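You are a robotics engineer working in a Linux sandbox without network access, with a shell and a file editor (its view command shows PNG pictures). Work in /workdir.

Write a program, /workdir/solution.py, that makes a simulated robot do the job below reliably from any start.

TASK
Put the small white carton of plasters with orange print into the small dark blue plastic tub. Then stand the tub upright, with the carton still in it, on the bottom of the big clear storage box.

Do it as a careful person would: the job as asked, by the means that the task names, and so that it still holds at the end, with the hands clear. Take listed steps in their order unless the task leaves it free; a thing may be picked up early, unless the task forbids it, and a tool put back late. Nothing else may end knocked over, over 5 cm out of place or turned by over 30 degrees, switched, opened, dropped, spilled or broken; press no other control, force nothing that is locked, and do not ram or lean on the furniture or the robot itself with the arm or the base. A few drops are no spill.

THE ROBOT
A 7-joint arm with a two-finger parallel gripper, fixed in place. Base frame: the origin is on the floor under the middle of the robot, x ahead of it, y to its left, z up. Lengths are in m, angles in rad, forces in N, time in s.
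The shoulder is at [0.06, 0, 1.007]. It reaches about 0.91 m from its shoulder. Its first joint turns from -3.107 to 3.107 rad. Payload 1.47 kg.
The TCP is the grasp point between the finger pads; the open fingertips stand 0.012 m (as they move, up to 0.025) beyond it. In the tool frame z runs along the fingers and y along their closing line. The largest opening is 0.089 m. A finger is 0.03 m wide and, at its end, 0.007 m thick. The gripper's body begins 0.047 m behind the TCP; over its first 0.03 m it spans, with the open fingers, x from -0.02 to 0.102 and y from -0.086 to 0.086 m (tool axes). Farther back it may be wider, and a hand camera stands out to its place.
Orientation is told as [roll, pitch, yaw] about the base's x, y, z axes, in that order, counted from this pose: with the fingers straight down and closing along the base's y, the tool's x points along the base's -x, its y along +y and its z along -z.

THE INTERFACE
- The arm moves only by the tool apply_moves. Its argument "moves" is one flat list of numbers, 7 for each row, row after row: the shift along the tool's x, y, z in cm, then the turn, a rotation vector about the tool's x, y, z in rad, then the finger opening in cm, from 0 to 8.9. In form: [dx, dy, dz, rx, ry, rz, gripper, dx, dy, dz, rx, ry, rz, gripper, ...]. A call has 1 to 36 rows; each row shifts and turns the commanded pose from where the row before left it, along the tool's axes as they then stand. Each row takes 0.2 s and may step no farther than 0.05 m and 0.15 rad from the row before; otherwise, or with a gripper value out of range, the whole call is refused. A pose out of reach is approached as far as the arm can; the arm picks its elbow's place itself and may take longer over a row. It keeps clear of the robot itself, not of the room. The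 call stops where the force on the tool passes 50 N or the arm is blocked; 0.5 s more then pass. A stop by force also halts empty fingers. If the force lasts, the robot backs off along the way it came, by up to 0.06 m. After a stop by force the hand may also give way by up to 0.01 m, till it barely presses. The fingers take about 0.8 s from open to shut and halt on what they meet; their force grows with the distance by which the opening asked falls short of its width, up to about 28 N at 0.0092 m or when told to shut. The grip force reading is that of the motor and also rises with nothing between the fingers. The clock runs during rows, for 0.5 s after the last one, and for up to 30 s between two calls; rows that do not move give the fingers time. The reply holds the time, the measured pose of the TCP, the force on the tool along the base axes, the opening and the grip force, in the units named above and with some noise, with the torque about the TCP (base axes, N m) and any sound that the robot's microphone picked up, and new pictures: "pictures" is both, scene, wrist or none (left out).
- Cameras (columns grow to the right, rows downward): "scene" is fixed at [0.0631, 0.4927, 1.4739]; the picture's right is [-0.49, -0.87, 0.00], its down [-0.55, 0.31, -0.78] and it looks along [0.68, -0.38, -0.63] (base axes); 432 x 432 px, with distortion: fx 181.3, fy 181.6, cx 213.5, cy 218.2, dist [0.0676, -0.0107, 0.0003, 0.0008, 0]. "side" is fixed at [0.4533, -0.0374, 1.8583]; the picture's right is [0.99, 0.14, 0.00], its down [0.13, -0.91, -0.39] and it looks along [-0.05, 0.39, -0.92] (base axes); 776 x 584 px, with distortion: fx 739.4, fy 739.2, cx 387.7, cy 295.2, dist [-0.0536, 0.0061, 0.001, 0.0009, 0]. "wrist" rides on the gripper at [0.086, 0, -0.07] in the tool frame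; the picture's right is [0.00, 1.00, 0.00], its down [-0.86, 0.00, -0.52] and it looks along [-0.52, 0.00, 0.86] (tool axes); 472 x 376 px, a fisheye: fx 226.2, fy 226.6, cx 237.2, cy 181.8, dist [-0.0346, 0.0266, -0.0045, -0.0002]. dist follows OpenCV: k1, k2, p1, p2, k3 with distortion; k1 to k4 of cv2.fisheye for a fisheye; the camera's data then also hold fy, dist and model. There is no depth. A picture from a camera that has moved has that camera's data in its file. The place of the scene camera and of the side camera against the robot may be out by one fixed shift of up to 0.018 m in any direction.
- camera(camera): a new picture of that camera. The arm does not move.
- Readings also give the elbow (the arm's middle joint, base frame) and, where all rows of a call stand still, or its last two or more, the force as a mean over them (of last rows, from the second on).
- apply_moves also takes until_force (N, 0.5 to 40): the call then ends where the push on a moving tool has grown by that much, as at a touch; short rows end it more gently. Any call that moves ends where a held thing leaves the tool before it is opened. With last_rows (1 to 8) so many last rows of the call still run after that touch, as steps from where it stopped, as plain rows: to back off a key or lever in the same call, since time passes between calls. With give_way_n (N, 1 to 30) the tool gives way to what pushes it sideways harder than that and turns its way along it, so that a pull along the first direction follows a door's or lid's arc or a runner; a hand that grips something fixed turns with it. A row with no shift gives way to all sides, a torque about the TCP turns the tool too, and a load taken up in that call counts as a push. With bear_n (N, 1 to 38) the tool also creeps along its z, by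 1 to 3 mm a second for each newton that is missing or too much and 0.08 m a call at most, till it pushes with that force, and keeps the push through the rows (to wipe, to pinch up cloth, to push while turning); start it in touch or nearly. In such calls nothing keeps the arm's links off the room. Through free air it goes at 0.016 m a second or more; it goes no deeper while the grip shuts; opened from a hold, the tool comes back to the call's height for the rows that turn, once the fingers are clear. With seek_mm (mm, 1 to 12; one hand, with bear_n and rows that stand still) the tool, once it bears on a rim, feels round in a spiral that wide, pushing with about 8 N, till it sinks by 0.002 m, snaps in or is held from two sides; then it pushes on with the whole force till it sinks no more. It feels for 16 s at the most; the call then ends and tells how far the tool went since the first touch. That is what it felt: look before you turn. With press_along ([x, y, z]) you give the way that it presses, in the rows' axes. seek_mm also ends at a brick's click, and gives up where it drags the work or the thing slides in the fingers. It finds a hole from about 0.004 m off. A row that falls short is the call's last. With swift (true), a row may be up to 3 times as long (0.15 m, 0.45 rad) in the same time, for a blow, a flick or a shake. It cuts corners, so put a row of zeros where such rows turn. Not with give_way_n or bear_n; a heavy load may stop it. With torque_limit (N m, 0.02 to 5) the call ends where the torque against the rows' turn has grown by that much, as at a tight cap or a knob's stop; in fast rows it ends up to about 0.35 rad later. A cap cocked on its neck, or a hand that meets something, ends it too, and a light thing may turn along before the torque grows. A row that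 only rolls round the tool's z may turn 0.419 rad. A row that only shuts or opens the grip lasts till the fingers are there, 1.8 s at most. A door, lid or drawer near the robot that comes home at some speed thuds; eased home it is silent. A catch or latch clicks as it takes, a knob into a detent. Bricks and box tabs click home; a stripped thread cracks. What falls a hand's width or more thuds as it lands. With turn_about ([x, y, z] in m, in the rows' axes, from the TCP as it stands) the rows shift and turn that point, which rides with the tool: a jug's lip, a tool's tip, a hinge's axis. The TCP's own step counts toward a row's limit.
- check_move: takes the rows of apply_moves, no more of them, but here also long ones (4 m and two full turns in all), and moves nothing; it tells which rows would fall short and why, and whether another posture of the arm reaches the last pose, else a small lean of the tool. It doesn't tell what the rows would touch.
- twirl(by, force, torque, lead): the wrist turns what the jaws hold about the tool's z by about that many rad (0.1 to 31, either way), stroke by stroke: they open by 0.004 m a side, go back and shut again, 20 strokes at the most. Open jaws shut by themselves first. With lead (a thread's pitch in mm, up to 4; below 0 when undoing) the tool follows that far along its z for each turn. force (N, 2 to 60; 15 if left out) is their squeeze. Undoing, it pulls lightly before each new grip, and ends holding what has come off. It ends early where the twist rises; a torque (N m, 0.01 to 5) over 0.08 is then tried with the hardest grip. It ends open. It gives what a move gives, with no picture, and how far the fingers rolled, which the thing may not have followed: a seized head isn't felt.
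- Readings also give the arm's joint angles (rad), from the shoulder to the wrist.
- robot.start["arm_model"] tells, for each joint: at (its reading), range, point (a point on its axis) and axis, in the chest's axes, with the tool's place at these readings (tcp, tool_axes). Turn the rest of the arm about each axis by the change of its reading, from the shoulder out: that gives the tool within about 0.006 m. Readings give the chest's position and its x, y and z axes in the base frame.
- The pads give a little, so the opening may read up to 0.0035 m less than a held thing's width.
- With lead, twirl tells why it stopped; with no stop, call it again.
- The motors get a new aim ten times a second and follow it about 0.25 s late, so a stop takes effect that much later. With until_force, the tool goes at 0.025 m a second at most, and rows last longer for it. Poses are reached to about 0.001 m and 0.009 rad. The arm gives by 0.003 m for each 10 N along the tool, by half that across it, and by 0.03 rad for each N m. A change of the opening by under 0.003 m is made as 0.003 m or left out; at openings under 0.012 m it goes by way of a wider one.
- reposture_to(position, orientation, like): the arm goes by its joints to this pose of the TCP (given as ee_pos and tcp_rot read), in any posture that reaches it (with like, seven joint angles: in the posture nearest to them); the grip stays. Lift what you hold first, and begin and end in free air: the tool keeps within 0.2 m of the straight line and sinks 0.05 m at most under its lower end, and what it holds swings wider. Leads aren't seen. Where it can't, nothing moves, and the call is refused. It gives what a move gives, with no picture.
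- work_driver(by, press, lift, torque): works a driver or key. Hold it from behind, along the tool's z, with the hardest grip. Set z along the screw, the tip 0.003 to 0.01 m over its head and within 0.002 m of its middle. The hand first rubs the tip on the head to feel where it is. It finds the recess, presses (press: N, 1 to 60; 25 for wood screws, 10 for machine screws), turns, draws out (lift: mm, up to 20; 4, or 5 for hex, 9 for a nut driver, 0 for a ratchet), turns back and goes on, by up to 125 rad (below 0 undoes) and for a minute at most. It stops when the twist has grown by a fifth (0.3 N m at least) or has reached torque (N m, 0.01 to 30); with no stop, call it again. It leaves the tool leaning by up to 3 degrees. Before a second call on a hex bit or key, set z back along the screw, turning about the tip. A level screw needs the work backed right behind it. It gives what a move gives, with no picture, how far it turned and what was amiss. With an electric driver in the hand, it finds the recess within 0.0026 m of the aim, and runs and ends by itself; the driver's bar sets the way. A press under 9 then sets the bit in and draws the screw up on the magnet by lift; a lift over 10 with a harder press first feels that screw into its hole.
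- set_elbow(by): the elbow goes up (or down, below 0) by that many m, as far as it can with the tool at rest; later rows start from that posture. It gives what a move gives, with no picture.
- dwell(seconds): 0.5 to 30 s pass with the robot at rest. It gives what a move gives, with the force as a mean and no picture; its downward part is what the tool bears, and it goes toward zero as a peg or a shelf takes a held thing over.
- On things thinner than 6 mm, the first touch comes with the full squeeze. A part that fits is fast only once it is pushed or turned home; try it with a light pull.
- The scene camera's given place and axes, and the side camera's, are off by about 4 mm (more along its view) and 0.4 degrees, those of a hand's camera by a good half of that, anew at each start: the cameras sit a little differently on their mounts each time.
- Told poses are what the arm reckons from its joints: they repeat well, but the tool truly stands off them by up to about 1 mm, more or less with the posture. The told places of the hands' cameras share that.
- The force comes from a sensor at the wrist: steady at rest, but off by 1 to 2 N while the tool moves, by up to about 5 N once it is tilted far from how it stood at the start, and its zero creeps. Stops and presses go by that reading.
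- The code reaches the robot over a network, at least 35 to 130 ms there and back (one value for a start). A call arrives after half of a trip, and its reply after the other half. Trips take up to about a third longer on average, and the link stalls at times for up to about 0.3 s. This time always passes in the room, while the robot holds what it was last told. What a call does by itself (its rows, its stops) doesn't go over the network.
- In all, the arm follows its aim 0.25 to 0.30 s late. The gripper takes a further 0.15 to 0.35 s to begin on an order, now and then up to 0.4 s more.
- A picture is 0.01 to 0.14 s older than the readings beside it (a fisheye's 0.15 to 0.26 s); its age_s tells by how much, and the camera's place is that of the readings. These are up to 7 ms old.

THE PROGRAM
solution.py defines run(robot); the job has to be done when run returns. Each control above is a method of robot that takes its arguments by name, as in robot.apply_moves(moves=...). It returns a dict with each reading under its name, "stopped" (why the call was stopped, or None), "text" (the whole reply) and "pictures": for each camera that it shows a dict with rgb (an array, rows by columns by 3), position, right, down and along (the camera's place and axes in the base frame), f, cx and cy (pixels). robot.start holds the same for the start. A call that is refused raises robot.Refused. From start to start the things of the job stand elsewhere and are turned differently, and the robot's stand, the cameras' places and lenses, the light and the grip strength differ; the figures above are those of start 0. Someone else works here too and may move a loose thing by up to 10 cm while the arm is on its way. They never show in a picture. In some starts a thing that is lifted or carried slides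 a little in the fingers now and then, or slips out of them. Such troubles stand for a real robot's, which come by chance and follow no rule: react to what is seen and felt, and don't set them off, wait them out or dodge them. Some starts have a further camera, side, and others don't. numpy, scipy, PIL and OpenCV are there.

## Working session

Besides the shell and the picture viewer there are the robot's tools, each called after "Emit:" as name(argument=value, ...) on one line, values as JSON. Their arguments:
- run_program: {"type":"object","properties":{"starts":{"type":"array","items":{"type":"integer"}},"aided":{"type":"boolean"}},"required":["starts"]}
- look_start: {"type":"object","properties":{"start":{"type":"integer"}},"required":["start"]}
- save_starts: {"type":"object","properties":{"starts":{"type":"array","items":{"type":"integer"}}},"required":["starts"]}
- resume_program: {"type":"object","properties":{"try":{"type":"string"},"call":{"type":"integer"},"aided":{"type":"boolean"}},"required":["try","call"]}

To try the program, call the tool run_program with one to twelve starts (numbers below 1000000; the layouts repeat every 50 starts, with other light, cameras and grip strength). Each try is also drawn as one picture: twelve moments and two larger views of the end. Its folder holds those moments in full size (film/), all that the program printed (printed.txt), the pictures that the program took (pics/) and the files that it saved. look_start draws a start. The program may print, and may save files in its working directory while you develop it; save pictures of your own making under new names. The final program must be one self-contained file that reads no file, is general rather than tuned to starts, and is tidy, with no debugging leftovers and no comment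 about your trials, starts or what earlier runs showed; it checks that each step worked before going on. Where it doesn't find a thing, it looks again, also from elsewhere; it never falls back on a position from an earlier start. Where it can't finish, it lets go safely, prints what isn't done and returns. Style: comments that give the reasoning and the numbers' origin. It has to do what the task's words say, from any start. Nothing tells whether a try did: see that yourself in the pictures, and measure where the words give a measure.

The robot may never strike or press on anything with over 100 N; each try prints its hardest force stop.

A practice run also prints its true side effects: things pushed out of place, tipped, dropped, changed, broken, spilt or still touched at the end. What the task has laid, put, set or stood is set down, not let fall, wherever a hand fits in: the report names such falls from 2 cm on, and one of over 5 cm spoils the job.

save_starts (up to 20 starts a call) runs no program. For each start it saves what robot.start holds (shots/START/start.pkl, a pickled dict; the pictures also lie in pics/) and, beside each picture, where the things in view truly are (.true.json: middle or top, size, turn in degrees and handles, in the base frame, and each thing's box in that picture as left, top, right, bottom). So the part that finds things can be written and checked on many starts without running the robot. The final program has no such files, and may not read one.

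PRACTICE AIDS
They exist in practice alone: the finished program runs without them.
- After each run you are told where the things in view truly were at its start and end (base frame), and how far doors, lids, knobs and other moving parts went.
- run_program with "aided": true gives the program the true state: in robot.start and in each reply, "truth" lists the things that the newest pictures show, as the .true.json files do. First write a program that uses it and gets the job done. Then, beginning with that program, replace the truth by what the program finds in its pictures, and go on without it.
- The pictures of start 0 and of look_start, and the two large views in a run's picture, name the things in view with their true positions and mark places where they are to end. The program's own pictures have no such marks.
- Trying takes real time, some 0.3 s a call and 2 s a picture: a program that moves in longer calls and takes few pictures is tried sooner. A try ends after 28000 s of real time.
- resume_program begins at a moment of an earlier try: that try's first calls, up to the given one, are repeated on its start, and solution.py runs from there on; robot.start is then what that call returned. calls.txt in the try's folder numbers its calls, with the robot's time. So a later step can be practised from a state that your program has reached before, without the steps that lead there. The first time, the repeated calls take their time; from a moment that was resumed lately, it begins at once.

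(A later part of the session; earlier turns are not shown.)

View /workdir/runs/024_start1022/film.png

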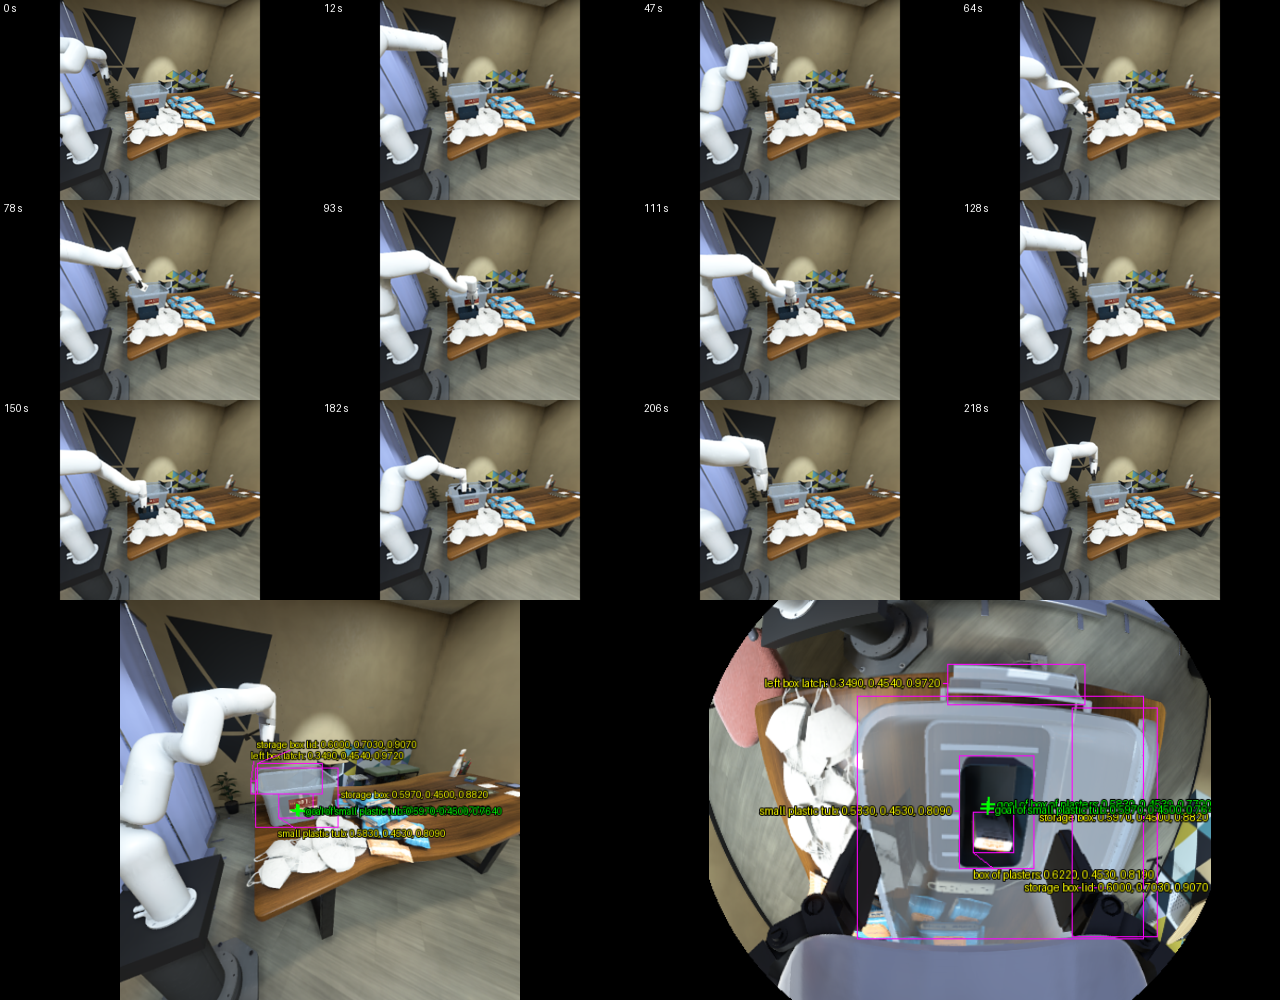

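Emit:
run_program(starts=[9100,10252,11304,12456,13508,14662,15713,16864,17915,18067,19120,20273])

```text
start 9100: the program ran to its end; ended at 204 s after 70 calls; force stops 0; side effects: none; picture: runs/025_start9100/film.png
truly, at the start (base frame, m): box of plasters middle [0.347, 0.288, 0.812], turned 177.0 degrees; small plastic tub middle [0.54, 0.282, 0.805], turned -4.0 degrees; storage box top [0.597, 0.499, 0.764], turned -1.0 degrees; face mask middle [0.427, 0.043, 0.782], its own corners [[0.51, 0.034, 0.782], [0.403, -0.041, 0.779], [0.358, 0.108, 0.779], [0.493, 0.077, 0.785]], 100% lying open; face mask middle [0.356, 0.053, 0.761], its own corners [[0.293, 0.029, 0.751], [0.412, -0.015, 0.765], [0.391, 0.139, 0.764], [0.287, 0.059, 0.734]], 100% lying open; face mask middle [0.389, 0.156, 0.774], its own corners [[0.314, 0.155, 0.761], [0.429, 0.23, 0.772], [0.458, 0.091, 0.788], [0.324, 0.13, 0.764]], 100% lying open; face mask middle [0.458, 0.065, 0.775], its own corners [[0.397, 0.031, 0.771], [0.534, 0.023, 0.768], [0.48, 0.155, 0.786], [0.381, 0.063, 0.772]], 100% lying open; face mask middle [0.471, 0.17, 0.772], its own corners [[0.535, 0.21, 0.762], [0.402, 0.222, 0.761], [0.454, 0.076, 0.772], [0.541, 0.192, 0.782]], 100% lying open; face mask middle [0.498, 0.143, 0.763], its own corners [[0.501, 0.219, 0.761], [0.581, 0.114, 0.761], [0.43, 0.076, 0.766], [0.472, 0.216, 0.761]], 100% lying open; face mask middle [0.545, 0.071, 0.78], its own corners [[0.538, 0.139, 0.778], [0.619, 0.027, 0.778], [0.477, 0.007, 0.774], [0.518, 0.14, 0.782]], 100% lying open; face mask middle [0.527, 0.127, 0.771], its own corners [[0.454, 0.118, 0.767], [0.57, 0.202, 0.779], [0.593, 0.061, 0.766], [0.46, 0.094, 0.767]], 100% lying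 open; face mask middle [0.557, 0.121, 0.765], its own corners [[0.536, 0.049, 0.764], [0.64, 0.139, 0.765], [0.513, 0.205, 0.762], [0.511, 0.063, 0.766]], 100% lying open; face mask middle [0.579, 0.074, 0.776], its own corners [[0.513, 0.108, 0.786], [0.566, -0.011, 0.761], [0.67, 0.101, 0.786], [0.523, 0.129, 0.782]], 100% lying open; face mask middle [0.665, 0.12, 0.796], its own corners [[0.743, 0.093, 0.794], [0.624, 0.046, 0.781], [0.61, 0.199, 0.807], [0.735, 0.128, 0.797]], 100% lying open; face mask middle [0.674, 0.039, 0.794], its own corners [[0.732, 0.07, 0.796], [0.676, -0.042, 0.768], [0.584, 0.062, 0.801], [0.715, 0.108, 0.798]], 100% lying open
truly, at the end (base frame, m): box of plasters middle [0.659, 0.489, 0.819], turned -163.0 degrees; small plastic tub middle [0.611, 0.501, 0.809], turned 0.0 degrees; storage box top [0.597, 0.499, 0.764], turned -1.0 degrees; left box latch middle [0.35, 0.502, 0.972], turned to 150.2 degrees (shut 0.0, open 150.0); storage box middle [0.597, 0.499, 0.882], turned -1.0 degrees; face mask middle [0.389, 0.156, 0.774], its own corners [[0.314, 0.155, 0.761], [0.429, 0.23, 0.772], [0.458, 0.091, 0.788], [0.324, 0.13, 0.764]], 100% lying open; right box latch middle [0.837, 0.496, 0.968], turned to 176.0 degrees (shut 0.0, open 150.0); face mask middle [0.471, 0.17, 0.772], its own corners [[0.535, 0.21, 0.762], [0.402, 0.222, 0.761], [0.454, 0.076, 0.772], [0.541, 0.192, 0.782]], 100% lying open
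truly, parts that move: left box latch turns from 0 (shut) to 150 (open) degrees: 150.1 at the start, 150.1 to 150.2 on the way, 150.2 at the end; right box latch turns from 0 (shut) to 150 (open) degrees: 176 at the start, 176 to 176 on the way, 176 at the end; power strip switch turns from -12 (shut) to 12 (open) degrees: -12 at the start, -12 to -12 on the way, -12 at the end
Done: the tub stands in the box with the carton in it.

start 10252: the program ran to its end; ended at 205 s after 70 calls; force stops 0; side effects: none; picture: runs/025_start10252/film.png
truly, at the start (base frame, m): box of plasters middle [0.367, 0.217, 0.812], turned 172.0 degrees; small plastic tub middle [0.54, 0.232, 0.805], turned -4.0 degrees; storage box top [0.597, 0.449, 0.764], turned -1.0 degrees; face mask middle [0.427, -0.007, 0.782], its own corners [[0.51, -0.016, 0.782], [0.403, -0.091, 0.779], [0.358, 0.058, 0.779], [0.493, 0.027, 0.785]], 100% lying open; face mask middle [0.458, 0.015, 0.775], its own corners [[0.397, -0.019, 0.771], [0.534, -0.027, 0.768], [0.48, 0.105, 0.786], [0.381, 0.013, 0.772]], 100% lying open; face mask middle [0.545, 0.021, 0.78], its own corners [[0.538, 0.089, 0.778], [0.619, -0.023, 0.778], [0.477, -0.043, 0.774], [0.518, 0.09, 0.782]], 100% lying open; face mask middle [0.356, 0.003, 0.761], its own corners [[0.293, -0.021, 0.751], [0.412, -0.065, 0.765], [0.391, 0.089, 0.764], [0.287, 0.009, 0.734]], 100% lying open; face mask middle [0.389, 0.106, 0.774], its own corners [[0.314, 0.105, 0.761], [0.429, 0.18, 0.772], [0.458, 0.041, 0.788], [0.324, 0.08, 0.764]], 100% lying open; face mask middle [0.498, 0.093, 0.763], its own corners [[0.501, 0.169, 0.761], [0.581, 0.064, 0.761], [0.43, 0.026, 0.766], [0.472, 0.166, 0.761]],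 100% lying open; face mask middle [0.471, 0.12, 0.772], its own corners [[0.535, 0.16, 0.762], [0.402, 0.172, 0.761], [0.454, 0.026, 0.772], [0.541, 0.142, 0.782]], 100% lying open; face mask middle [0.579, 0.024, 0.776], its own corners [[0.513, 0.058, 0.786], [0.566, -0.061, 0.761], [0.67, 0.051, 0.786], [0.523, 0.079, 0.782]], 100% lying open; face mask middle [0.527, 0.077, 0.771], its own corners [[0.454, 0.068, 0.767], [0.57, 0.152, 0.779], [0.593, 0.011, 0.766], [0.46, 0.044, 0.767]], 100% lying open; face mask middle [0.665, 0.07, 0.796], its own corners [[0.743, 0.043, 0.794], [0.624, -0.004, 0.781], [0.61, 0.149, 0.807], [0.735, 0.078, 0.797]], 100% lying open; face mask middle [0.674, -0.011, 0.794], its own corners [[0.732, 0.02, 0.796], [0.676, -0.092, 0.768], [0.584, 0.012, 0.801], [0.715, 0.058, 0.798]], 100% lying open; face mask middle [0.557, 0.071, 0.765], its own corners [[0.536, -0.001, 0.764], [0.64, 0.089, 0.765], [0.513, 0.155, 0.762], [0.511, 0.013, 0.766]], 100% lying open; face mask middle [0.681, 0.02, 0.771], its own corners [[0.688, -0.058, 0.761], [0.603, 0.055, 0.775], [0.741, 0.092, 0.782], [0.726, -0.044, 0.762]], 100% lying open
truly, at the end (base frame, m): box of plasters middle [0.652, 0.428, 0.819], turned -163.0 degrees; small plastic tub middle [0.613, 0.448, 0.809], turned -1.0 degrees; storage box top [0.597, 0.449, 0.764], turned -1.0 degrees; left box latch middle [0.35, 0.452, 0.972], turned to 150.1 degrees (shut 0.0, open 150.0); storage box middle [0.597, 0.449, 0.882], turned -1.0 degrees; storage box lid middle [0.601, 0.703, 0.907], turned -1.0 degrees; right box latch middle [0.837, 0.446, 0.968], turned to 176.0 degrees (shut 0.0, open 150.0)
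truly, parts that move: left box latch turns from 0 (shut) to 150 (open) degrees: 150.1 at the start, 150.1 to 150.1 on the way, 150.1 at the end; right box latch turns from 0 (shut) to 150 (open) degrees: 176 at the start, 176 to 176 on the way, 176 at the end; power strip switch turns from -12 (shut) to 12 (open) degrees: -12 at the start, -12 to -12 on the way, -12 at the end
Done: the tub stands in the box with the carton in it.

start 11304: the program ran to its end; ended at 203 s after 70 calls; force stops 0; side effects: none; picture: runs/025_start11304/film.png
truly, at the start (base frame, m): box of plasters middle [0.309, 0.226, 0.812], turned -150.0 degrees; small plastic tub middle [0.49, 0.232, 0.805], turned -4.0 degrees; storage box top [0.547, 0.449, 0.764], turned -1.0 degrees; left box latch middle [0.3, 0.452, 0.972], turned to 150.1 degrees (shut 0.0, open 150.0); storage box middle [0.547, 0.449, 0.882], turned -1.0 degrees; face mask middle [0.339, 0.106, 0.774], its own corners [[0.264, 0.105, 0.761], [0.379, 0.18, 0.772], [0.408, 0.041, 0.788], [0.274, 0.08, 0.764]], 100% lying open; face mask middle [0.421, 0.12, 0.772], its own corners [[0.485, 0.16, 0.762], [0.352, 0.172, 0.761], [0.404, 0.026, 0.772], [0.491, 0.142, 0.782]], 100% lying open
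truly, at the end (base frame, m): box of plasters middle [0.605, 0.43, 0.819], turned -163.0 degrees; small plastic tub middle [0.562, 0.448, 0.809], turned -1.0 degrees; storage box top [0.547, 0.449, 0.764], turned -1.0 degrees; left box latch middle [0.3, 0.452, 0.972], turned to 150.1 degrees (shut 0.0, open 150.0); storage box middle [0.547, 0.449, 0.882], turned -1.0 degrees; right box latch middle [0.787, 0.446, 0.968], turned to 176.0 degrees (shut 0.0, open 150.0); storage box lid middle [0.551, 0.703, 0.907], turned -1.0 degrees
truly, parts that move: left box latch turns from 0 (shut) to 150 (open) degrees: 150.1 at the start, 150.1 to 150.1 on the way, 150.1 at the end; right box latch turns from 0 (shut) to 150 (open) degrees: 176 at the start, 176 to 176 on the way, 176 at the end; power strip switch turns from -12 (shut) to 12 (open) degrees: -12 at the start, -12 to -12 on the way, -12 at the end
Done: the tub stands in the box with the carton in it.

start 12456: the program ran to its end; ended at 197 s after 69 calls; force stops 0; side effects: none; picture: runs/025_start12456/film.png
truly, at the start (base frame, m): box of plasters middle [0.262, 0.286, 0.812], turned 4.0 degrees; small plastic tub middle [0.44, 0.282, 0.805], turned -4.0 degrees; storage box top [0.497, 0.499, 0.764], turned -1.0 degrees; face mask middle [0.358, 0.065, 0.775], its own corners [[0.297, 0.031, 0.771], [0.434, 0.023, 0.768], [0.38, 0.155, 0.786], [0.281, 0.063, 0.772]], 100% lying open; face mask middle [0.445, 0.071, 0.78], its own corners [[0.438, 0.139, 0.778], [0.519, 0.027, 0.778], [0.377, 0.007, 0.774], [0.418, 0.14, 0.782]], 100% lying open; face mask middle [0.565, 0.12, 0.796], its own corners [[0.643, 0.093, 0.794], [0.524, 0.046, 0.781], [0.51, 0.199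, 0.807], [0.635, 0.128, 0.797]], 100% lying open; face mask middle [0.427, 0.127, 0.771], its own corners [[0.354, 0.118, 0.767], [0.47, 0.202, 0.779], [0.493, 0.061, 0.766], [0.36, 0.094, 0.767]], 100% lying open; face mask middle [0.398, 0.143, 0.763], its own corners [[0.401, 0.219, 0.761], [0.481, 0.114, 0.761], [0.33, 0.076, 0.766], [0.372, 0.216, 0.761]], 100% lying open; face mask middle [0.289, 0.156, 0.774], its own corners [[0.214, 0.155, 0.761], [0.329, 0.23, 0.772], [0.358, 0.091, 0.788], [0.224, 0.13, 0.764]], 100% lying open; face mask middle [0.327, 0.043, 0.782], its own corners [[0.41, 0.034, 0.782], [0.303, -0.041, 0.779], [0.258, 0.108, 0.779], [0.393, 0.077, 0.785]], 100% lying open; face mask middle [0.371, 0.17, 0.772], its own corners [[0.435, 0.21, 0.762], [0.302, 0.222, 0.761], [0.354, 0.076, 0.772], [0.441, 0.192, 0.782]], 100% lying open; face mask middle [0.479, 0.074, 0.776], its own corners [[0.413, 0.108, 0.786], [0.466, -0.011, 0.761], [0.57, 0.101, 0.786], [0.423, 0.129, 0.782]], 100% lying open; face mask middle [0.457, 0.121, 0.765], its own corners [[0.436, 0.049, 0.764], [0.54, 0.139, 0.765], [0.413, 0.205, 0.762], [0.411, 0.063, 0.766]], 100% lying open; face mask middle [0.574, 0.039, 0.794], its own corners [[0.632, 0.07, 0.796], [0.576, -0.042, 0.768], [0.484, 0.062, 0.801], [0.615, 0.108, 0.798]], 100% lying open; face mask middle [0.256, 0.053, 0.761], its own corners [[0.193, 0.029, 0.751], [0.312, -0.015, 0.765], [0.291, 0.139, 0.764], [0.187, 0.059, 0.734]], 100% lying open; face mask middle [0.581, 0.07, 0.771], its own corners [[0.588, -0.008, 0.761], [0.503, 0.105, 0.775], [0.641, 0.142, 0.782], [0.626, 0.006, 0.762]], 100% lying open
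truly, at the end (base frame, m): box of plasters middle [0.566, 0.491, 0.819], turned 16.0 degrees; small plastic tub middle [0.508, 0.501, 0.809], turned 0.0 degrees; storage box top [0.497, 0.499, 0.764], turned -1.0 degrees; left box latch middle [0.25, 0.503, 0.972], turned to 150.2 degrees (shut 0.0, open 150.0); storage box middle [0.497, 0.499, 0.882], turned -1.0 degrees; right box latch middle [0.737, 0.496, 0.968], turned to 176.0 degrees (shut 0.0, open 150.0); face mask middle [0.63, 0.249, 0.787], its own corners [[0.687, 0.202, 0.78], [0.625, 0.333, 0.804], [0.543, 0.217, 0.787], [0.68, 0.193, 0.782]], 100% lying open; face mask middle [0.638, 0.27, 0.802], its own corners [[0.566, 0.3, 0.8], [0.647, 0.185, 0.811], [0.726, 0.303, 0.789], [0.59, 0.326, 0.804]], 100% lying open; storage box lid middle [0.501, 0.753, 0.907], turned -1.0 degrees; face mask middle [0.603, 0.213, 0.794], its own corners [[0.603, 0.285, 0.799], [0.519, 0.188, 0.797], [0.668, 0.143, 0.794], [0.624, 0.285, 0.796]], 100% lying open; face mask middle [0.604, 0.247, 0.762], its own corners [[0.549, 0.193, 0.761], [0.571, 0.329, 0.765], [0.698, 0.24, 0.762], [0.58, 0.172, 0.761]], 100% lying open; face mask middle [0.579, 0.2, 0.767], its own corners [[0.533, 0.138, 0.767], [0.668, 0.188, 0.765], [0.549, 0.288, 0.766], [0.515, 0.152, 0.77]], 100% lying open; face mask middle [0.678, 0.262, 0.776], its own corners [[0.688, 0.192, 0.781], [0.593, 0.282, 0.788], [0.736, 0.334, 0.761], [0.711, 0.193, 0.779]], 100% lying open
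truly, parts that move: left box latch turns from 0 (shut) to 150 (open) degrees: 150.1 at the start, 150.1 to 150.2 on the way, 150.2 at the end; right box latch turns from 0 (shut) to 150 (open) degrees: 176 at the start, 176 to 176 on the way, 176 at the end
Done: the tub stands in the box with the carton in it.

start 13508: the program ran to its end; ended at 204 s after 70 calls; force stops 0; side effects: none; picture: runs/025_start13508/film.png
truly, at the start (base frame, m): box of plasters middle [0.259, 0.21, 0.812], turned -11.0 degrees; small plastic tub middle [0.44, 0.232, 0.805], turned -4.0 degrees; storage box top [0.497, 0.449, 0.764], turned -1.0 degrees; face mask middle [0.445, 0.021, 0.78], its own corners [[0.438, 0.089, 0.778], [0.519, -0.023, 0.778], [0.377, -0.043, 0.774], [0.418, 0.09, 0.782]], 100% lying open; face mask middle [0.327, -0.007, 0.782], its own corners [[0.41, -0.016, 0.782], [0.303, -0.091, 0.779], [0.258, 0.058, 0.779], [0.393, 0.027, 0.785]], 100% lying open; face mask middle [0.358, 0.015, 0.775], its own corners [[0.297, -0.019, 0.771], [0.434, -0.027, 0.768], [0.38, 0.105, 0.786], [0.281, 0.013, 0.772]], 100% lying open; face mask middle [0.574, -0.011, 0.794], its own corners [[0.632, 0.02, 0.796], [0.576, -0.092, 0.768], [0.484, 0.012, 0.801], [0.615, 0.058, 0.798]], 100% lying open; face mask middle [0.479, 0.024, 0.776], its own corners [[0.413, 0.058, 0.786], [0.466, -0.061, 0.761], [0.57, 0.051, 0.786], [0.423, 0.079, 0.782]], 100% lying open; face mask middle [0.256, 0.003, 0.761], its own corners [[0.193, -0.021, 0.751], [0.312, -0.065, 0.765], [0.291, 0.089, 0.764], [0.187, 0.009, 0.734]], 100% lying open; face mask middle [0.398, 0.093, 0.763], its own corners [[0.401, 0.169, 0.761], [0.481, 0.064, 0.761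], [0.33, 0.026, 0.766], [0.372, 0.166, 0.761]], 100% lying open; face mask middle [0.565, 0.07, 0.796], its own corners [[0.643, 0.043, 0.794], [0.524, -0.004, 0.781], [0.51, 0.149, 0.807], [0.635, 0.078, 0.797]], 100% lying open; face mask middle [0.427, 0.077, 0.771], its own corners [[0.354, 0.068, 0.767], [0.47, 0.152, 0.779], [0.493, 0.011, 0.766], [0.36, 0.044, 0.767]], 100% lying open; face mask middle [0.289, 0.106, 0.774], its own corners [[0.214, 0.105, 0.761], [0.329, 0.18, 0.772], [0.358, 0.041, 0.788], [0.224, 0.08, 0.764]], 100% lying open; face mask middle [0.371, 0.12, 0.772], its own corners [[0.435, 0.16, 0.762], [0.302, 0.172, 0.761], [0.354, 0.026, 0.772], [0.441, 0.142, 0.782]], 100% lying open; face mask middle [0.569, -0.011, 0.781], its own corners [[0.514, 0.038, 0.793], [0.55, -0.092, 0.763], [0.661, -0.005, 0.779], [0.545, 0.052, 0.8]], 100% lying open; face mask middle [0.457, 0.071, 0.765], its own corners [[0.436, -0.001, 0.764], [0.54, 0.089, 0.765], [0.413, 0.155, 0.762], [0.411, 0.013, 0.766]], 100% lying open
truly, at the end (base frame, m): box of plasters middle [0.55, 0.43, 0.819], turned 17.0 degrees; small plastic tub middle [0.513, 0.448, 0.809], turned -1.0 degrees; storage box top [0.497, 0.449, 0.764], turned -1.0 degrees; left box latch middle [0.25, 0.452, 0.972], turned to 150.1 degrees (shut 0.0, open 150.0); storage box middle [0.497, 0.449, 0.882], turned -1.0 degrees; right box latch middle [0.737, 0.446, 0.968], turned to 176.0 degrees (shut 0.0, open 150.0); storage box lid middle [0.501, 0.703, 0.907], turned -1.0 degrees; face mask middle [0.63, 0.199, 0.787], its own corners [[0.687, 0.152, 0.78], [0.625, 0.283, 0.804], [0.543, 0.167, 0.787], [0.68, 0.143, 0.782]], 100% lying open
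truly, parts that move: left box latch turns from 0 (shut) to 150 (open) degrees: 150.1 at the start, 150.1 to 150.1 on the way, 150.1 at the end; right box latch turns from 0 (shut) to 150 (open) degrees: 176 at the start, 176 to 176 on the way, 176 at the end; power strip switch turns from -12 (shut) to 12 (open) degrees: -12 at the start, -12 to -12 on the way, -12 at the end
Done: the tub stands in the box with the carton in it.

start 14662: the program ran to its end; ended at 204 s after 70 calls; force stops 0; side effects: none; picture: runs/025_start14662/film.png
truly, at the start (base frame, m): box of plasters middle [0.312, 0.221, 0.812], turned -36.0 degrees; small plastic tub middle [0.49, 0.232, 0.805], turned -4.0 degrees; storage box top [0.547, 0.449, 0.764], turned -1.0 degrees; left box latch middle [0.3, 0.452, 0.972], turned to 150.1 degrees (shut 0.0, open 150.0)
truly, at the end (base frame, m): box of plasters middle [0.587, 0.435, 0.819], turned -11.0 degrees; small plastic tub middle [0.548, 0.447, 0.809], turned -1.0 degrees; storage box top [0.547, 0.449, 0.764], turned -1.0 degrees; left box latch middle [0.3, 0.452, 0.972], turned to 150.1 degrees (shut 0.0, open 150.0); storage box middle [0.547, 0.449, 0.882], turned -1.0 degrees; right box latch middle [0.787, 0.446, 0.968], turned to 176.0 degrees (shut 0.0, open 150.0); storage box lid middle [0.551, 0.703, 0.907], turned -1.0 degrees
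truly, parts that move: left box latch turns from 0 (shut) to 150 (open) degrees: 150.1 at the start, 150.1 to 150.1 on the way, 150.1 at the end; right box latch turns from 0 (shut) to 150 (open) degrees: 176 at the start, 176 to 176 on the way, 176 at the end; power strip switch turns from -12 (shut) to 12 (open) degrees: -12 at the start, -12 to -12 on the way, -12 at the end
Done: the tub stands in the box with the carton in it.

start 15713: the program ran to its end; ended at 269 s after 89 calls; force stops 0; side effects: none; picture: runs/025_start15713/film.png
truly, at the start (base frame, m): box of plasters middle [0.244, 0.236, 0.812], turned -4.0 degrees; small plastic tub middle [0.44, 0.232, 0.805], turned -4.0 degrees; storage box top [0.497, 0.449, 0.764], turned -1.0 degrees; left box latch middle [0.25, 0.452, 0.972], turned to 150.1 degrees (shut 0.0, open 150.0); storage box middle [0.497, 0.449, 0.882], turned -1.0 degrees; face mask middle [0.289, 0.106, 0.774], its own corners [[0.214, 0.105, 0.761], [0.329, 0.18, 0.772], [0.358, 0.041, 0.788], [0.224, 0.08, 0.764]], 100% lying open; face mask middle [0.371, 0.12, 0.772], its own corners [[0.435, 0.16, 0.762], [0.302, 0.172, 0.761], [0.354, 0.026, 0.772], [0.441, 0.142, 0.782]], 100% lying open; face mask middle [0.427, 0.077, 0.771], its own corners [[0.354, 0.068, 0.767], [0.47, 0.152, 0.779], [0.493, 0.011, 0.766], [0.36, 0.044, 0.767]], 100% lying open; face mask middle [0.457, 0.071, 0.765], its own corners [[0.436, -0.001, 0.764], [0.54, 0.089, 0.765], [0.413, 0.155, 0.762], [0.411, 0.013, 0.766]], 100% lying open; face mask middle [0.398, 0.093, 0.763], its own corners [[0.401, 0.169, 0.761], [0.481, 0.064, 0.761], [0.33, 0.026, 0.766], [0.372, 0.166, 0.761]], 100% lying open; face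 mask middle [0.63, 0.199, 0.787], its own corners [[0.687, 0.152, 0.78], [0.625, 0.283, 0.804], [0.543, 0.167, 0.787], [0.68, 0.143, 0.782]], 100% lying open; face mask middle [0.358, 0.015, 0.775], its own corners [[0.297, -0.019, 0.771], [0.434, -0.027, 0.768], [0.38, 0.105, 0.786], [0.281, 0.013, 0.772]], 100% lying open; face mask middle [0.565, 0.07, 0.796], its own corners [[0.643, 0.043, 0.794], [0.524, -0.004, 0.781], [0.51, 0.149, 0.807], [0.635, 0.078, 0.797]], 100% lying open; face mask middle [0.603, 0.162, 0.794], its own corners [[0.602, 0.235, 0.799], [0.519, 0.138, 0.797], [0.668, 0.093, 0.793], [0.624, 0.235, 0.796]], 100% lying open
truly, at the end (base frame, m): box of plasters middle [0.525, 0.456, 0.819], turned 81.0 degrees; small plastic tub middle [0.485, 0.454, 0.809], turned -1.0 degrees; storage box top [0.497, 0.449, 0.764], turned -1.0 degrees; left box latch middle [0.249, 0.453, 0.972], turned to 150.1 degrees (shut 0.0, open 150.0); storage box middle [0.497, 0.449, 0.882], turned -1.0 degrees; right box latch middle [0.737, 0.446, 0.968], turned to 176.0 degrees (shut 0.0, open 150.0); storage box lid middle [0.501, 0.703, 0.907], turned -1.0 degrees; face mask middle [0.63, 0.199, 0.787], its own corners [[0.687, 0.152, 0.78], [0.625, 0.283, 0.804], [0.543, 0.167, 0.787], [0.68, 0.143, 0.782]], 100% lying open
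truly, parts that move: left box latch turns from 0 (shut) to 150 (open) degrees: 150.1 at the start, 150.1 to 150.1 on the way, 150.1 at the end; right box latch turns from 0 (shut) to 150 (open) degrees: 176 at the start, 176 to 176 on the way, 176 at the end; power strip switch turns from -12 (shut) to 12 (open) degrees: -12 at the start, -12 to -12 on the way, -12 at the end
Setback: the tub seems to have been moved
Done: the tub stands in the box with the carton in it.

start 16864: the program ran to its end; ended at 493 s after 135 calls; force stops 0; side effects: none; picture: runs/025_start16864/film.png
truly, at the start (base frame, m): box of plasters middle [0.374, 0.206, 0.812], turned 175.0 degrees; small plastic tub middle [0.54, 0.232, 0.805], turned -4.0 degrees; storage box top [0.597, 0.449, 0.764], turned -1.0 degrees; left box latch middle [0.35, 0.452, 0.972], turned to 150.1 degrees (shut 0.0, open 150.0); storage box middle [0.597, 0.449, 0.882], turned -1.0 degrees
truly, at the end (base frame, m): box of plasters middle [0.619, 0.46, 0.819], turned -96.0 degrees; small plastic tub middle [0.581, 0.451, 0.809], turned 0.0 degrees; storage box top [0.597, 0.449, 0.764], turned -1.0 degrees; left box latch middle [0.349, 0.453, 0.972], turned to 150.2 degrees (shut 0.0, open 150.0); face mask middle [0.389, 0.106, 0.774], its own corners [[0.314, 0.105, 0.761], [0.429, 0.18, 0.772], [0.458, 0.041, 0.788], [0.324, 0.08, 0.764]], 100% lying open; face mask middle [0.471, 0.12, 0.772], its own corners [[0.535, 0.16, 0.762], [0.402, 0.172, 0.761], [0.454, 0.026, 0.772], [0.541, 0.142, 0.782]], 100% lying open; storage box middle [0.597, 0.449, 0.882], turned -1.0 degrees; face mask middle [0.498, 0.093, 0.763], its own corners [[0.501, 0.169,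 0.761], [0.581, 0.064, 0.761], [0.43, 0.026, 0.766], [0.472, 0.166, 0.761]], 100% lying open
truly, parts that move: left box latch turns from 0 (shut) to 150 (open) degrees: 150.1 at the start, 150.1 to 150.2 on the way, 150.2 at the end; right box latch turns from 0 (shut) to 150 (open) degrees: 176 at the start, 176 to 176 on the way, 176 at the end; power strip switch turns from -12 (shut) to 12 (open) degrees: -12 at the start, -12 to -12 on the way, -12 at the end
Setback: the tub seems to have been moved
Setback: there is no room to take the carton
Setback: there is no room to take the carton
Setback: there is no room to take the carton
Setback: there is no room to take the carton
Setback: there is no room to take the carton
Setback: there is no room to take the carton
Not done: the carton was not seen in the tub.

start 17915: the program ran to its end; ended at 202 s after 70 calls; force stops 0; side effects: none; picture: runs/025_start17915/film.png
truly, at the start (base frame, m): box of plasters middle [0.255, 0.258, 0.812], turned 4.0 degrees; small plastic tub middle [0.44, 0.282, 0.805], turned -4.0 degrees; storage box top [0.497, 0.499, 0.764], turned -1.0 degrees; left box latch middle [0.25, 0.502, 0.972], turned to 150.1 degrees (shut 0.0, open 150.0); storage box middle [0.497, 0.499, 0.882], turned -1.0 degrees; face mask middle [0.289, 0.156, 0.774], its own corners [[0.214, 0.155, 0.761], [0.329, 0.23, 0.772], [0.358, 0.091, 0.788], [0.224, 0.13, 0.764]], 100% lying open; face mask middle [0.371, 0.17, 0.772], its own corners [[0.435, 0.21, 0.762], [0.302, 0.222, 0.761], [0.354, 0.076, 0.772], [0.441, 0.192, 0.782]], 100% lying open
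truly, at the end (base frame, m): box of plasters middle [0.551, 0.485, 0.819], turned 1.0 degrees; small plastic tub middle [0.509, 0.499, 0.809], turned 0.0 degrees; storage box top [0.497, 0.499, 0.764], turned -1.0 degrees; left box latch middle [0.25, 0.502, 0.972], turned to 150.1 degrees (shut 0.0, open 150.0); storage box middle [0.497, 0.499, 0.882], turned -1.0 degrees; right box latch middle [0.737, 0.496, 0.968], turned to 176.0 degrees (shut 0.0, open 150.0); face mask middle [0.63, 0.249, 0.787], its own corners [[0.687, 0.202, 0.78], [0.625, 0.333, 0.804], [0.543, 0.217, 0.787], [0.68, 0.193, 0.782]], 100% lying open; face mask middle [0.637, 0.27, 0.802], its own corners [[0.566, 0.301, 0.8], [0.647, 0.185, 0.811], [0.726, 0.303, 0.789], [0.59, 0.326, 0.803]], 100% lying open; storage box lid middle [0.501, 0.753, 0.907], turned -1.0 degrees; face mask middle [0.603, 0.213, 0.794], its own corners [[0.602, 0.285, 0.799], [0.519, 0.188, 0.797], [0.668, 0.143, 0.794], [0.624, 0.285, 0.796]], 100% lying open; face mask middle [0.604, 0.247, 0.762], its own corners [[0.549, 0.193, 0.761], [0.571, 0.329, 0.765], [0.698, 0.24, 0.762], [0.58, 0.172, 0.761]], 100% lying open; face mask middle [0.579, 0.2, 0.767], its own corners [[0.533, 0.138, 0.767], [0.668, 0.188, 0.765], [0.549, 0.288, 0.766], [0.515, 0.152, 0.77]], 100% lying open; face mask middle [0.678, 0.262, 0.776], its own corners [[0.688, 0.192, 0.781], [0.593, 0.282, 0.788], [0.736, 0.334, 0.761], [0.711, 0.193, 0.779]], 100% lying open
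truly, parts that move: left box latch turns from 0 (shut) to 150 (open) degrees: 150.1 at the start, 150.1 to 150.1 on the way, 150.1 at the end; right box latch turns from 0 (shut) to 150 (open) degrees: 176 at the start, 176 to 176 on the way, 176 at the end; power strip switch turns from -12 (shut) to 12 (open) degrees: -12 at the start, -12 to -12 on the way, -12 at the end
Done: the tub stands in the box with the carton in it.

start 18067: the program ran to its end; ended at 243 s after 87 calls; force stops 0; side effects: none; picture: runs/025_start18067/film.png
truly, at the start (base frame, m): box of plasters middle [0.371, 0.21, 0.812], turned 166.0 degrees; small plastic tub middle [0.54, 0.232, 0.805], turned -4.0 degrees; storage box top [0.597, 0.449, 0.764], turned -1.0 degrees; face mask middle [0.427, -0.007, 0.782], its own corners [[0.51, -0.016, 0.782], [0.403, -0.091, 0.779], [0.358, 0.058, 0.779], [0.493, 0.027, 0.785]], 100% lying open; face mask middle [0.356, 0.003, 0.761], its own corners [[0.293, -0.021, 0.751], [0.412, -0.065, 0.765], [0.391, 0.089, 0.764], [0.287, 0.009, 0.734]], 100% lying open; face mask middle [0.458, 0.015, 0.775], its own corners [[0.397, -0.019, 0.771], [0.534, -0.027, 0.768], [0.48, 0.105, 0.786], [0.381, 0.013, 0.772]], 100% lying open; face mask middle [0.545, 0.021, 0.78], its own corners [[0.538, 0.089, 0.778], [0.619, -0.023, 0.778], [0.477, -0.043, 0.774], [0.518, 0.09, 0.782]], 100% lying open; face mask middle [0.389, 0.106, 0.774], its own corners [[0.314, 0.105, 0.761], [0.429, 0.18, 0.772], [0.458, 0.041, 0.788], [0.324, 0.08, 0.764]], 100% lying open; face mask middle [0.471, 0.12, 0.772], its own corners [[0.535, 0.16, 0.762], [0.402, 0.172, 0.761], [0.454, 0.026, 0.772], [0.541, 0.142, 0.782]],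 100% lying open; face mask middle [0.498, 0.093, 0.763], its own corners [[0.501, 0.169, 0.761], [0.581, 0.064, 0.761], [0.43, 0.026, 0.766], [0.472, 0.166, 0.761]], 100% lying open; face mask middle [0.579, 0.024, 0.776], its own corners [[0.513, 0.058, 0.786], [0.566, -0.061, 0.761], [0.67, 0.051, 0.786], [0.523, 0.079, 0.782]], 100% lying open; face mask middle [0.527, 0.077, 0.771], its own corners [[0.454, 0.068, 0.767], [0.57, 0.152, 0.779], [0.593, 0.011, 0.766], [0.46, 0.044, 0.767]], 100% lying open; face mask middle [0.674, -0.011, 0.794], its own corners [[0.732, 0.02, 0.796], [0.676, -0.092, 0.768], [0.584, 0.012, 0.801], [0.715, 0.058, 0.798]], 100% lying open; face mask middle [0.557, 0.071, 0.765], its own corners [[0.536, -0.001, 0.764], [0.64, 0.089, 0.765], [0.513, 0.155, 0.762], [0.511, 0.013, 0.766]], 100% lying open; face mask middle [0.665, 0.07, 0.796], its own corners [[0.743, 0.043, 0.794], [0.624, -0.004, 0.781], [0.61, 0.149, 0.807], [0.735, 0.078, 0.797]], 100% lying open; face mask middle [0.669, -0.011, 0.781], its own corners [[0.614, 0.038, 0.793], [0.65, -0.092, 0.763], [0.761, -0.005, 0.779], [0.645, 0.052, 0.8]], 100% lying open
truly, at the end (base frame, m): box of plasters middle [0.644, 0.439, 0.819], turned -164.0 degrees; small plastic tub middle [0.6, 0.453, 0.809], turned -1.0 degrees; storage box top [0.597, 0.45, 0.764], turned -1.0 degrees; left box latch middle [0.349, 0.454, 0.972], turned to 150.2 degrees (shut 0.0, open 150.0); storage box middle [0.597, 0.45, 0.882], turned -1.0 degrees; storage box lid middle [0.6, 0.703, 0.907], turned -1.0 degrees; right box latch middle [0.836, 0.446, 0.968], turned to 176.0 degrees (shut 0.0, open 150.0)
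truly, parts that move: left box latch turns from 0 (shut) to 150 (open) degrees: 150.1 at the start, 150.1 to 150.2 on the way, 150.2 at the end; right box latch turns from 0 (shut) to 150 (open) degrees: 176 at the start, 176 to 176 on the way, 176 at the end
Setback: the tub seems to have been moved
Done: the tub stands in the box with the carton in it.

start 19120: the program ran to its end; ended at 256 s after 92 calls; force stops 0; side effects: none; picture: runs/025_start19120/film.png
truly, at the start (base frame, m): box of plasters middle [0.309, 0.285, 0.812], turned -170.0 degrees; small plastic tub middle [0.49, 0.282, 0.805], turned -4.0 degrees; storage box top [0.547, 0.499, 0.764], turned -1.0 degrees; face mask middle [0.377, 0.043, 0.782], its own corners [[0.46, 0.034, 0.782], [0.353, -0.041, 0.779], [0.308, 0.108, 0.779], [0.443, 0.077, 0.785]], 100% lying open; face mask middle [0.408, 0.065, 0.775], its own corners [[0.347, 0.031, 0.771], [0.484, 0.023, 0.768], [0.43, 0.155, 0.786], [0.331, 0.063, 0.772]], 100% lying open; face mask middle [0.495, 0.071, 0.78], its own corners [[0.488, 0.139, 0.778], [0.569, 0.027, 0.778], [0.427, 0.007, 0.774], [0.468, 0.14, 0.782]], 100% lying open; face mask middle [0.306, 0.053, 0.761], its own corners [[0.243, 0.029, 0.751], [0.362, -0.015, 0.765], [0.341, 0.139, 0.764], [0.237, 0.059, 0.734]], 100% lying open; face mask middle [0.448, 0.143, 0.763], its own corners [[0.451, 0.219, 0.761], [0.531, 0.114, 0.761], [0.38, 0.076, 0.766], [0.422, 0.216, 0.761]], 100% lying open; face mask middle [0.339, 0.156, 0.774], its own corners [[0.264, 0.155, 0.761], [0.379, 0.23, 0.772], [0.408, 0.091, 0.788], [0.274, 0.13, 0.764]], 100% lying open; face mask middle [0.529, 0.074, 0.776], its own corners [[0.463,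 0.108, 0.786], [0.516, -0.011, 0.761], [0.62, 0.101, 0.786], [0.473, 0.129, 0.782]], 100% lying open; face mask middle [0.421, 0.17, 0.772], its own corners [[0.485, 0.21, 0.762], [0.352, 0.222, 0.761], [0.404, 0.076, 0.772], [0.491, 0.192, 0.782]], 100% lying open; face mask middle [0.477, 0.127, 0.771], its own corners [[0.404, 0.118, 0.767], [0.52, 0.202, 0.779], [0.543, 0.061, 0.766], [0.41, 0.094, 0.767]], 100% lying open; face mask middle [0.624, 0.039, 0.794], its own corners [[0.682, 0.07, 0.796], [0.626, -0.042, 0.768], [0.534, 0.062, 0.801], [0.665, 0.108, 0.798]], 100% lying open; face mask middle [0.615, 0.12, 0.796], its own corners [[0.693, 0.093, 0.794], [0.574, 0.046, 0.781], [0.56, 0.199, 0.807], [0.685, 0.128, 0.797]], 100% lying open; face mask middle [0.507, 0.121, 0.765], its own corners [[0.486, 0.049, 0.764], [0.59, 0.139, 0.765], [0.463, 0.205, 0.762], [0.461, 0.063, 0.766]], 100% lying open; face mask middle [0.619, 0.039, 0.781], its own corners [[0.564, 0.088, 0.793], [0.6, -0.042, 0.763], [0.711, 0.045, 0.779], [0.595, 0.102, 0.8]], 100% lying open
truly, at the end (base frame, m): box of plasters middle [0.581, 0.522, 0.819], turned -137.0 degrees; small plastic tub middle [0.532, 0.503, 0.809], turned 0.0 degrees; storage box top [0.547, 0.499, 0.764], turned -1.0 degrees; left box latch middle [0.3, 0.502, 0.972], turned to 150.1 degrees (shut 0.0, open 150.0); storage box middle [0.547, 0.499, 0.882], turned -1.0 degrees; right box latch middle [0.787, 0.496, 0.968], turned to 176.0 degrees (shut 0.0, open 150.0); face mask middle [0.68, 0.249, 0.787], its own corners [[0.737, 0.202, 0.779], [0.675, 0.333, 0.804], [0.592, 0.217, 0.787], [0.73, 0.194, 0.782]], 100% lying open; storage box lid middle [0.551, 0.753, 0.907], turned -1.0 degrees
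truly, parts that move: left box latch turns from 0 (shut) to 150 (open) degrees: 150.1 at the start, 150.1 to 150.1 on the way, 150.1 at the end; right box latch turns from 0 (shut) to 150 (open) degrees: 176 at the start, 176 to 176 on the way, 176 at the end; power strip switch turns from -12 (shut) to 12 (open) degrees: -12 at the start, -12 to -12 on the way, -12 at the end
Setback: stopped in row 7: the held thing left the tool; the commanded pose is now the measured one
Done: the tub stands in the box with the carton in it.

start 20273: the program ran to its end; ended at 209 s after 70 calls; force stops 0; side effects: none; picture: runs/025_start20273/film.png
truly, at the start (base frame, m): box of plasters middle [0.32, 0.211, 0.812], turned 0.0 degrees; small plastic tub middle [0.49, 0.232, 0.805], turned -4.0 degrees; storage box top [0.547, 0.449, 0.764], turned -1.0 degrees; face mask middle [0.377, -0.007, 0.782], its own corners [[0.46, -0.016, 0.782], [0.353, -0.091, 0.779], [0.308, 0.058, 0.779], [0.443, 0.027, 0.785]], 100% lying open; face mask middle [0.408, 0.015, 0.775], its own corners [[0.347, -0.019, 0.771], [0.484, -0.027, 0.768], [0.43, 0.105, 0.786], [0.331, 0.013, 0.772]], 100% lying open; face mask middle [0.495, 0.021, 0.78], its own corners [[0.488, 0.089, 0.778], [0.569, -0.023, 0.778], [0.427, -0.043, 0.774], [0.468, 0.09, 0.782]], 100% lying open; face mask middle [0.306, 0.003, 0.761], its own corners [[0.243, -0.021, 0.751], [0.362, -0.065, 0.765], [0.341, 0.089, 0.764], [0.237, 0.009, 0.734]], 100% lying open; face mask middle [0.529, 0.024, 0.776], its own corners [[0.463, 0.058, 0.786], [0.516, -0.061, 0.761], [0.62, 0.051, 0.786], [0.473, 0.079, 0.782]], 100% lying open; face mask middle [0.448, 0.093, 0.763], its own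 corners [[0.451, 0.169, 0.761], [0.531, 0.064, 0.761], [0.38, 0.026, 0.766], [0.422, 0.166, 0.761]], 100% lying open; face mask middle [0.624, -0.011, 0.794], its own corners [[0.682, 0.02, 0.796], [0.626, -0.092, 0.768], [0.534, 0.012, 0.801], [0.665, 0.058, 0.798]], 100% lying open; face mask middle [0.339, 0.106, 0.774], its own corners [[0.264, 0.105, 0.761], [0.379, 0.18, 0.772], [0.408, 0.041, 0.788], [0.274, 0.08, 0.764]], 100% lying open; face mask middle [0.477, 0.077, 0.771], its own corners [[0.404, 0.068, 0.767], [0.52, 0.152, 0.779], [0.543, 0.011, 0.766], [0.41, 0.044, 0.767]], 100% lying open; face mask middle [0.421, 0.12, 0.772], its own corners [[0.485, 0.16, 0.762], [0.352, 0.172, 0.761], [0.404, 0.026, 0.772], [0.491, 0.142, 0.782]], 100% lying open; face mask middle [0.615, 0.07, 0.796], its own corners [[0.693, 0.043, 0.794], [0.574, -0.004, 0.781], [0.56, 0.149, 0.807], [0.685, 0.078, 0.797]], 100% lying open; face mask middle [0.507, 0.071, 0.765], its own corners [[0.486, -0.001, 0.764], [0.59, 0.089, 0.765], [0.463, 0.155, 0.762], [0.461, 0.013, 0.766]], 100% lying open; face mask middle [0.619, -0.011, 0.781], its own corners [[0.564, 0.038, 0.793], [0.6, -0.092, 0.763], [0.711, -0.005, 0.779], [0.595, 0.052, 0.8]], 100% lying open
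truly, at the end (base frame, m): box of plasters middle [0.606, 0.432, 0.819], turned 17.0 degrees; small plastic tub middle [0.565, 0.449, 0.809], turned 0.0 degrees; storage box top [0.547, 0.449, 0.764], turned -1.0 degrees; left box latch middle [0.3, 0.452, 0.972], turned to 150.1 degrees (shut 0.0, open 150.0); storage box middle [0.547, 0.449, 0.882], turned -1.0 degrees; right box latch middle [0.787, 0.446, 0.968], turned to 176.0 degrees (shut 0.0, open 150.0); storage box lid middle [0.551, 0.703, 0.907], turned -1.0 degrees
truly, parts that move: left box latch turns from 0 (shut) to 150 (open) degrees: 150.1 at the start, 150.1 to 150.1 on the way, 150.1 at the end; right box latch turns from 0 (shut) to 150 (open) degrees: 176 at the start, 176 to 176 on the way, 176 at the end; power strip switch turns from -12 (shut) to 12 (open) degrees: -12 at the start, -12 to -12 on the way, -12 at the end
Done: the tub stands in the box with the carton in it.
```

```bash
cd /workdir
ls runs/025_start16864 runs/025_start16864/pics | head -50; sed -n 1,200p runs/025_start16864/calls.txt | grep camera | tr '\n' ';'; cat runs/025_start16864/pics/$(ls runs/025_start16864/pics | grep wrist.json | sed -n 3p); cat v/t24.py | head -30
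```

```text
runs/025_start16864:
calls.txt
film
film.png
pics
printed.txt
solution.py

runs/025_start16864/pics:
000_scene.json
000_scene.png
000_side.json
000_side.png
000_wrist.json
000_wrist.png
007_wrist.json
007_wrist.png
011_wrist.json
011_wrist.png
015_wrist.json
015_wrist.png
025_wrist.json
025_wrist.png
036_wrist.json
036_wrist.png
050_wrist.json
050_wrist.png
054_wrist.json
054_wrist.png
057_wrist.json
057_wrist.png
066_wrist.json
066_wrist.png
071_wrist.json
071_wrist.png
074_wrist.json
074_wrist.png
078_wrist.json
078_wrist.png
087_wrist.json
087_wrist.png
097_wrist.json
097_wrist.png
108_wrist.json
108_wrist.png
112_wrist.json
112_wrist.png
115_wrist.json
115_wrist.png
119_wrist.json
6 9.5 s camera;9 14.3 s camera;12 19.0 s camera;19 59.7 s camera;26 86.5 s camera;36 123.8 s camera;39 128.6 s camera;42 133.2 s camera;49 152.8 s camera;53 160.5 s camera;56 165.2 s camera;59 169.9 s camera;66 190.5 s camera;74 214.4 s camera;83 249.6 s camera;86 254.5 s camera;89 259.3 s camera;92 295.0 s camera;95 300.0 s camera;98 304.9 s camera;101 340.5 s camera;104 345.7 s camera;107 350.3 s camera;110 386.0 s camera;113 390.8 s camera;116 395.7 s camera;119 431.3 s camera;122 436.3 s camera;125 441.2 s camera;128 450.4 s camera;131 455.4 s camera;134 460.0 s camera;{"position": [0.2828, 0.24, 1.2295], "right": [0.0033, 1.0, 0.0059], "down": [0.9036, -0.0055, 0.4283], "along": [0.4283, 0.0039, -0.9036], "f": 226.2, "cx": 237.2, "cy": 181.8, "fy": 226.6, "dist": [-0.0346, 0.0266, -0.0045, -0.0002], "model": "fisheye", "age_s": 0.2}# replay the surveys after the first with the belief as it was; also with the carton blanked out
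import sys,time; sys.path.insert(0,'/workdir')
from data import *
import glob
for run,tag in [a.split(':') for a in sys.argv[1:]]:
    P=[e for e in pickle.load(open(glob.glob('/workdir/runs/0*start'+run)[-1]+'/pics.pkl','rb')) if e['tag'][:2]==tag][:3]
    V=[View(e['pic'],[(e['hand'],hand(0.089))]) for e in P]; W=dict(P[0]['things']); c=P[-1]['truth']['box of plasters']; C=frame(c['centre'],np.radians(c['tilt']),0,np.radians(c['yaw'])); t=time.time()
    for n in('box','tub'): W[n]=locate(n,V,W)
    f=locate('carton',V,W); s='%s %s %.2f %s %.0fs'%(run,tag,score('carton',V,f[None],W)[0],fmt(err('carton',f,C)),time.time()-t)
    print(s,flush=True)
```

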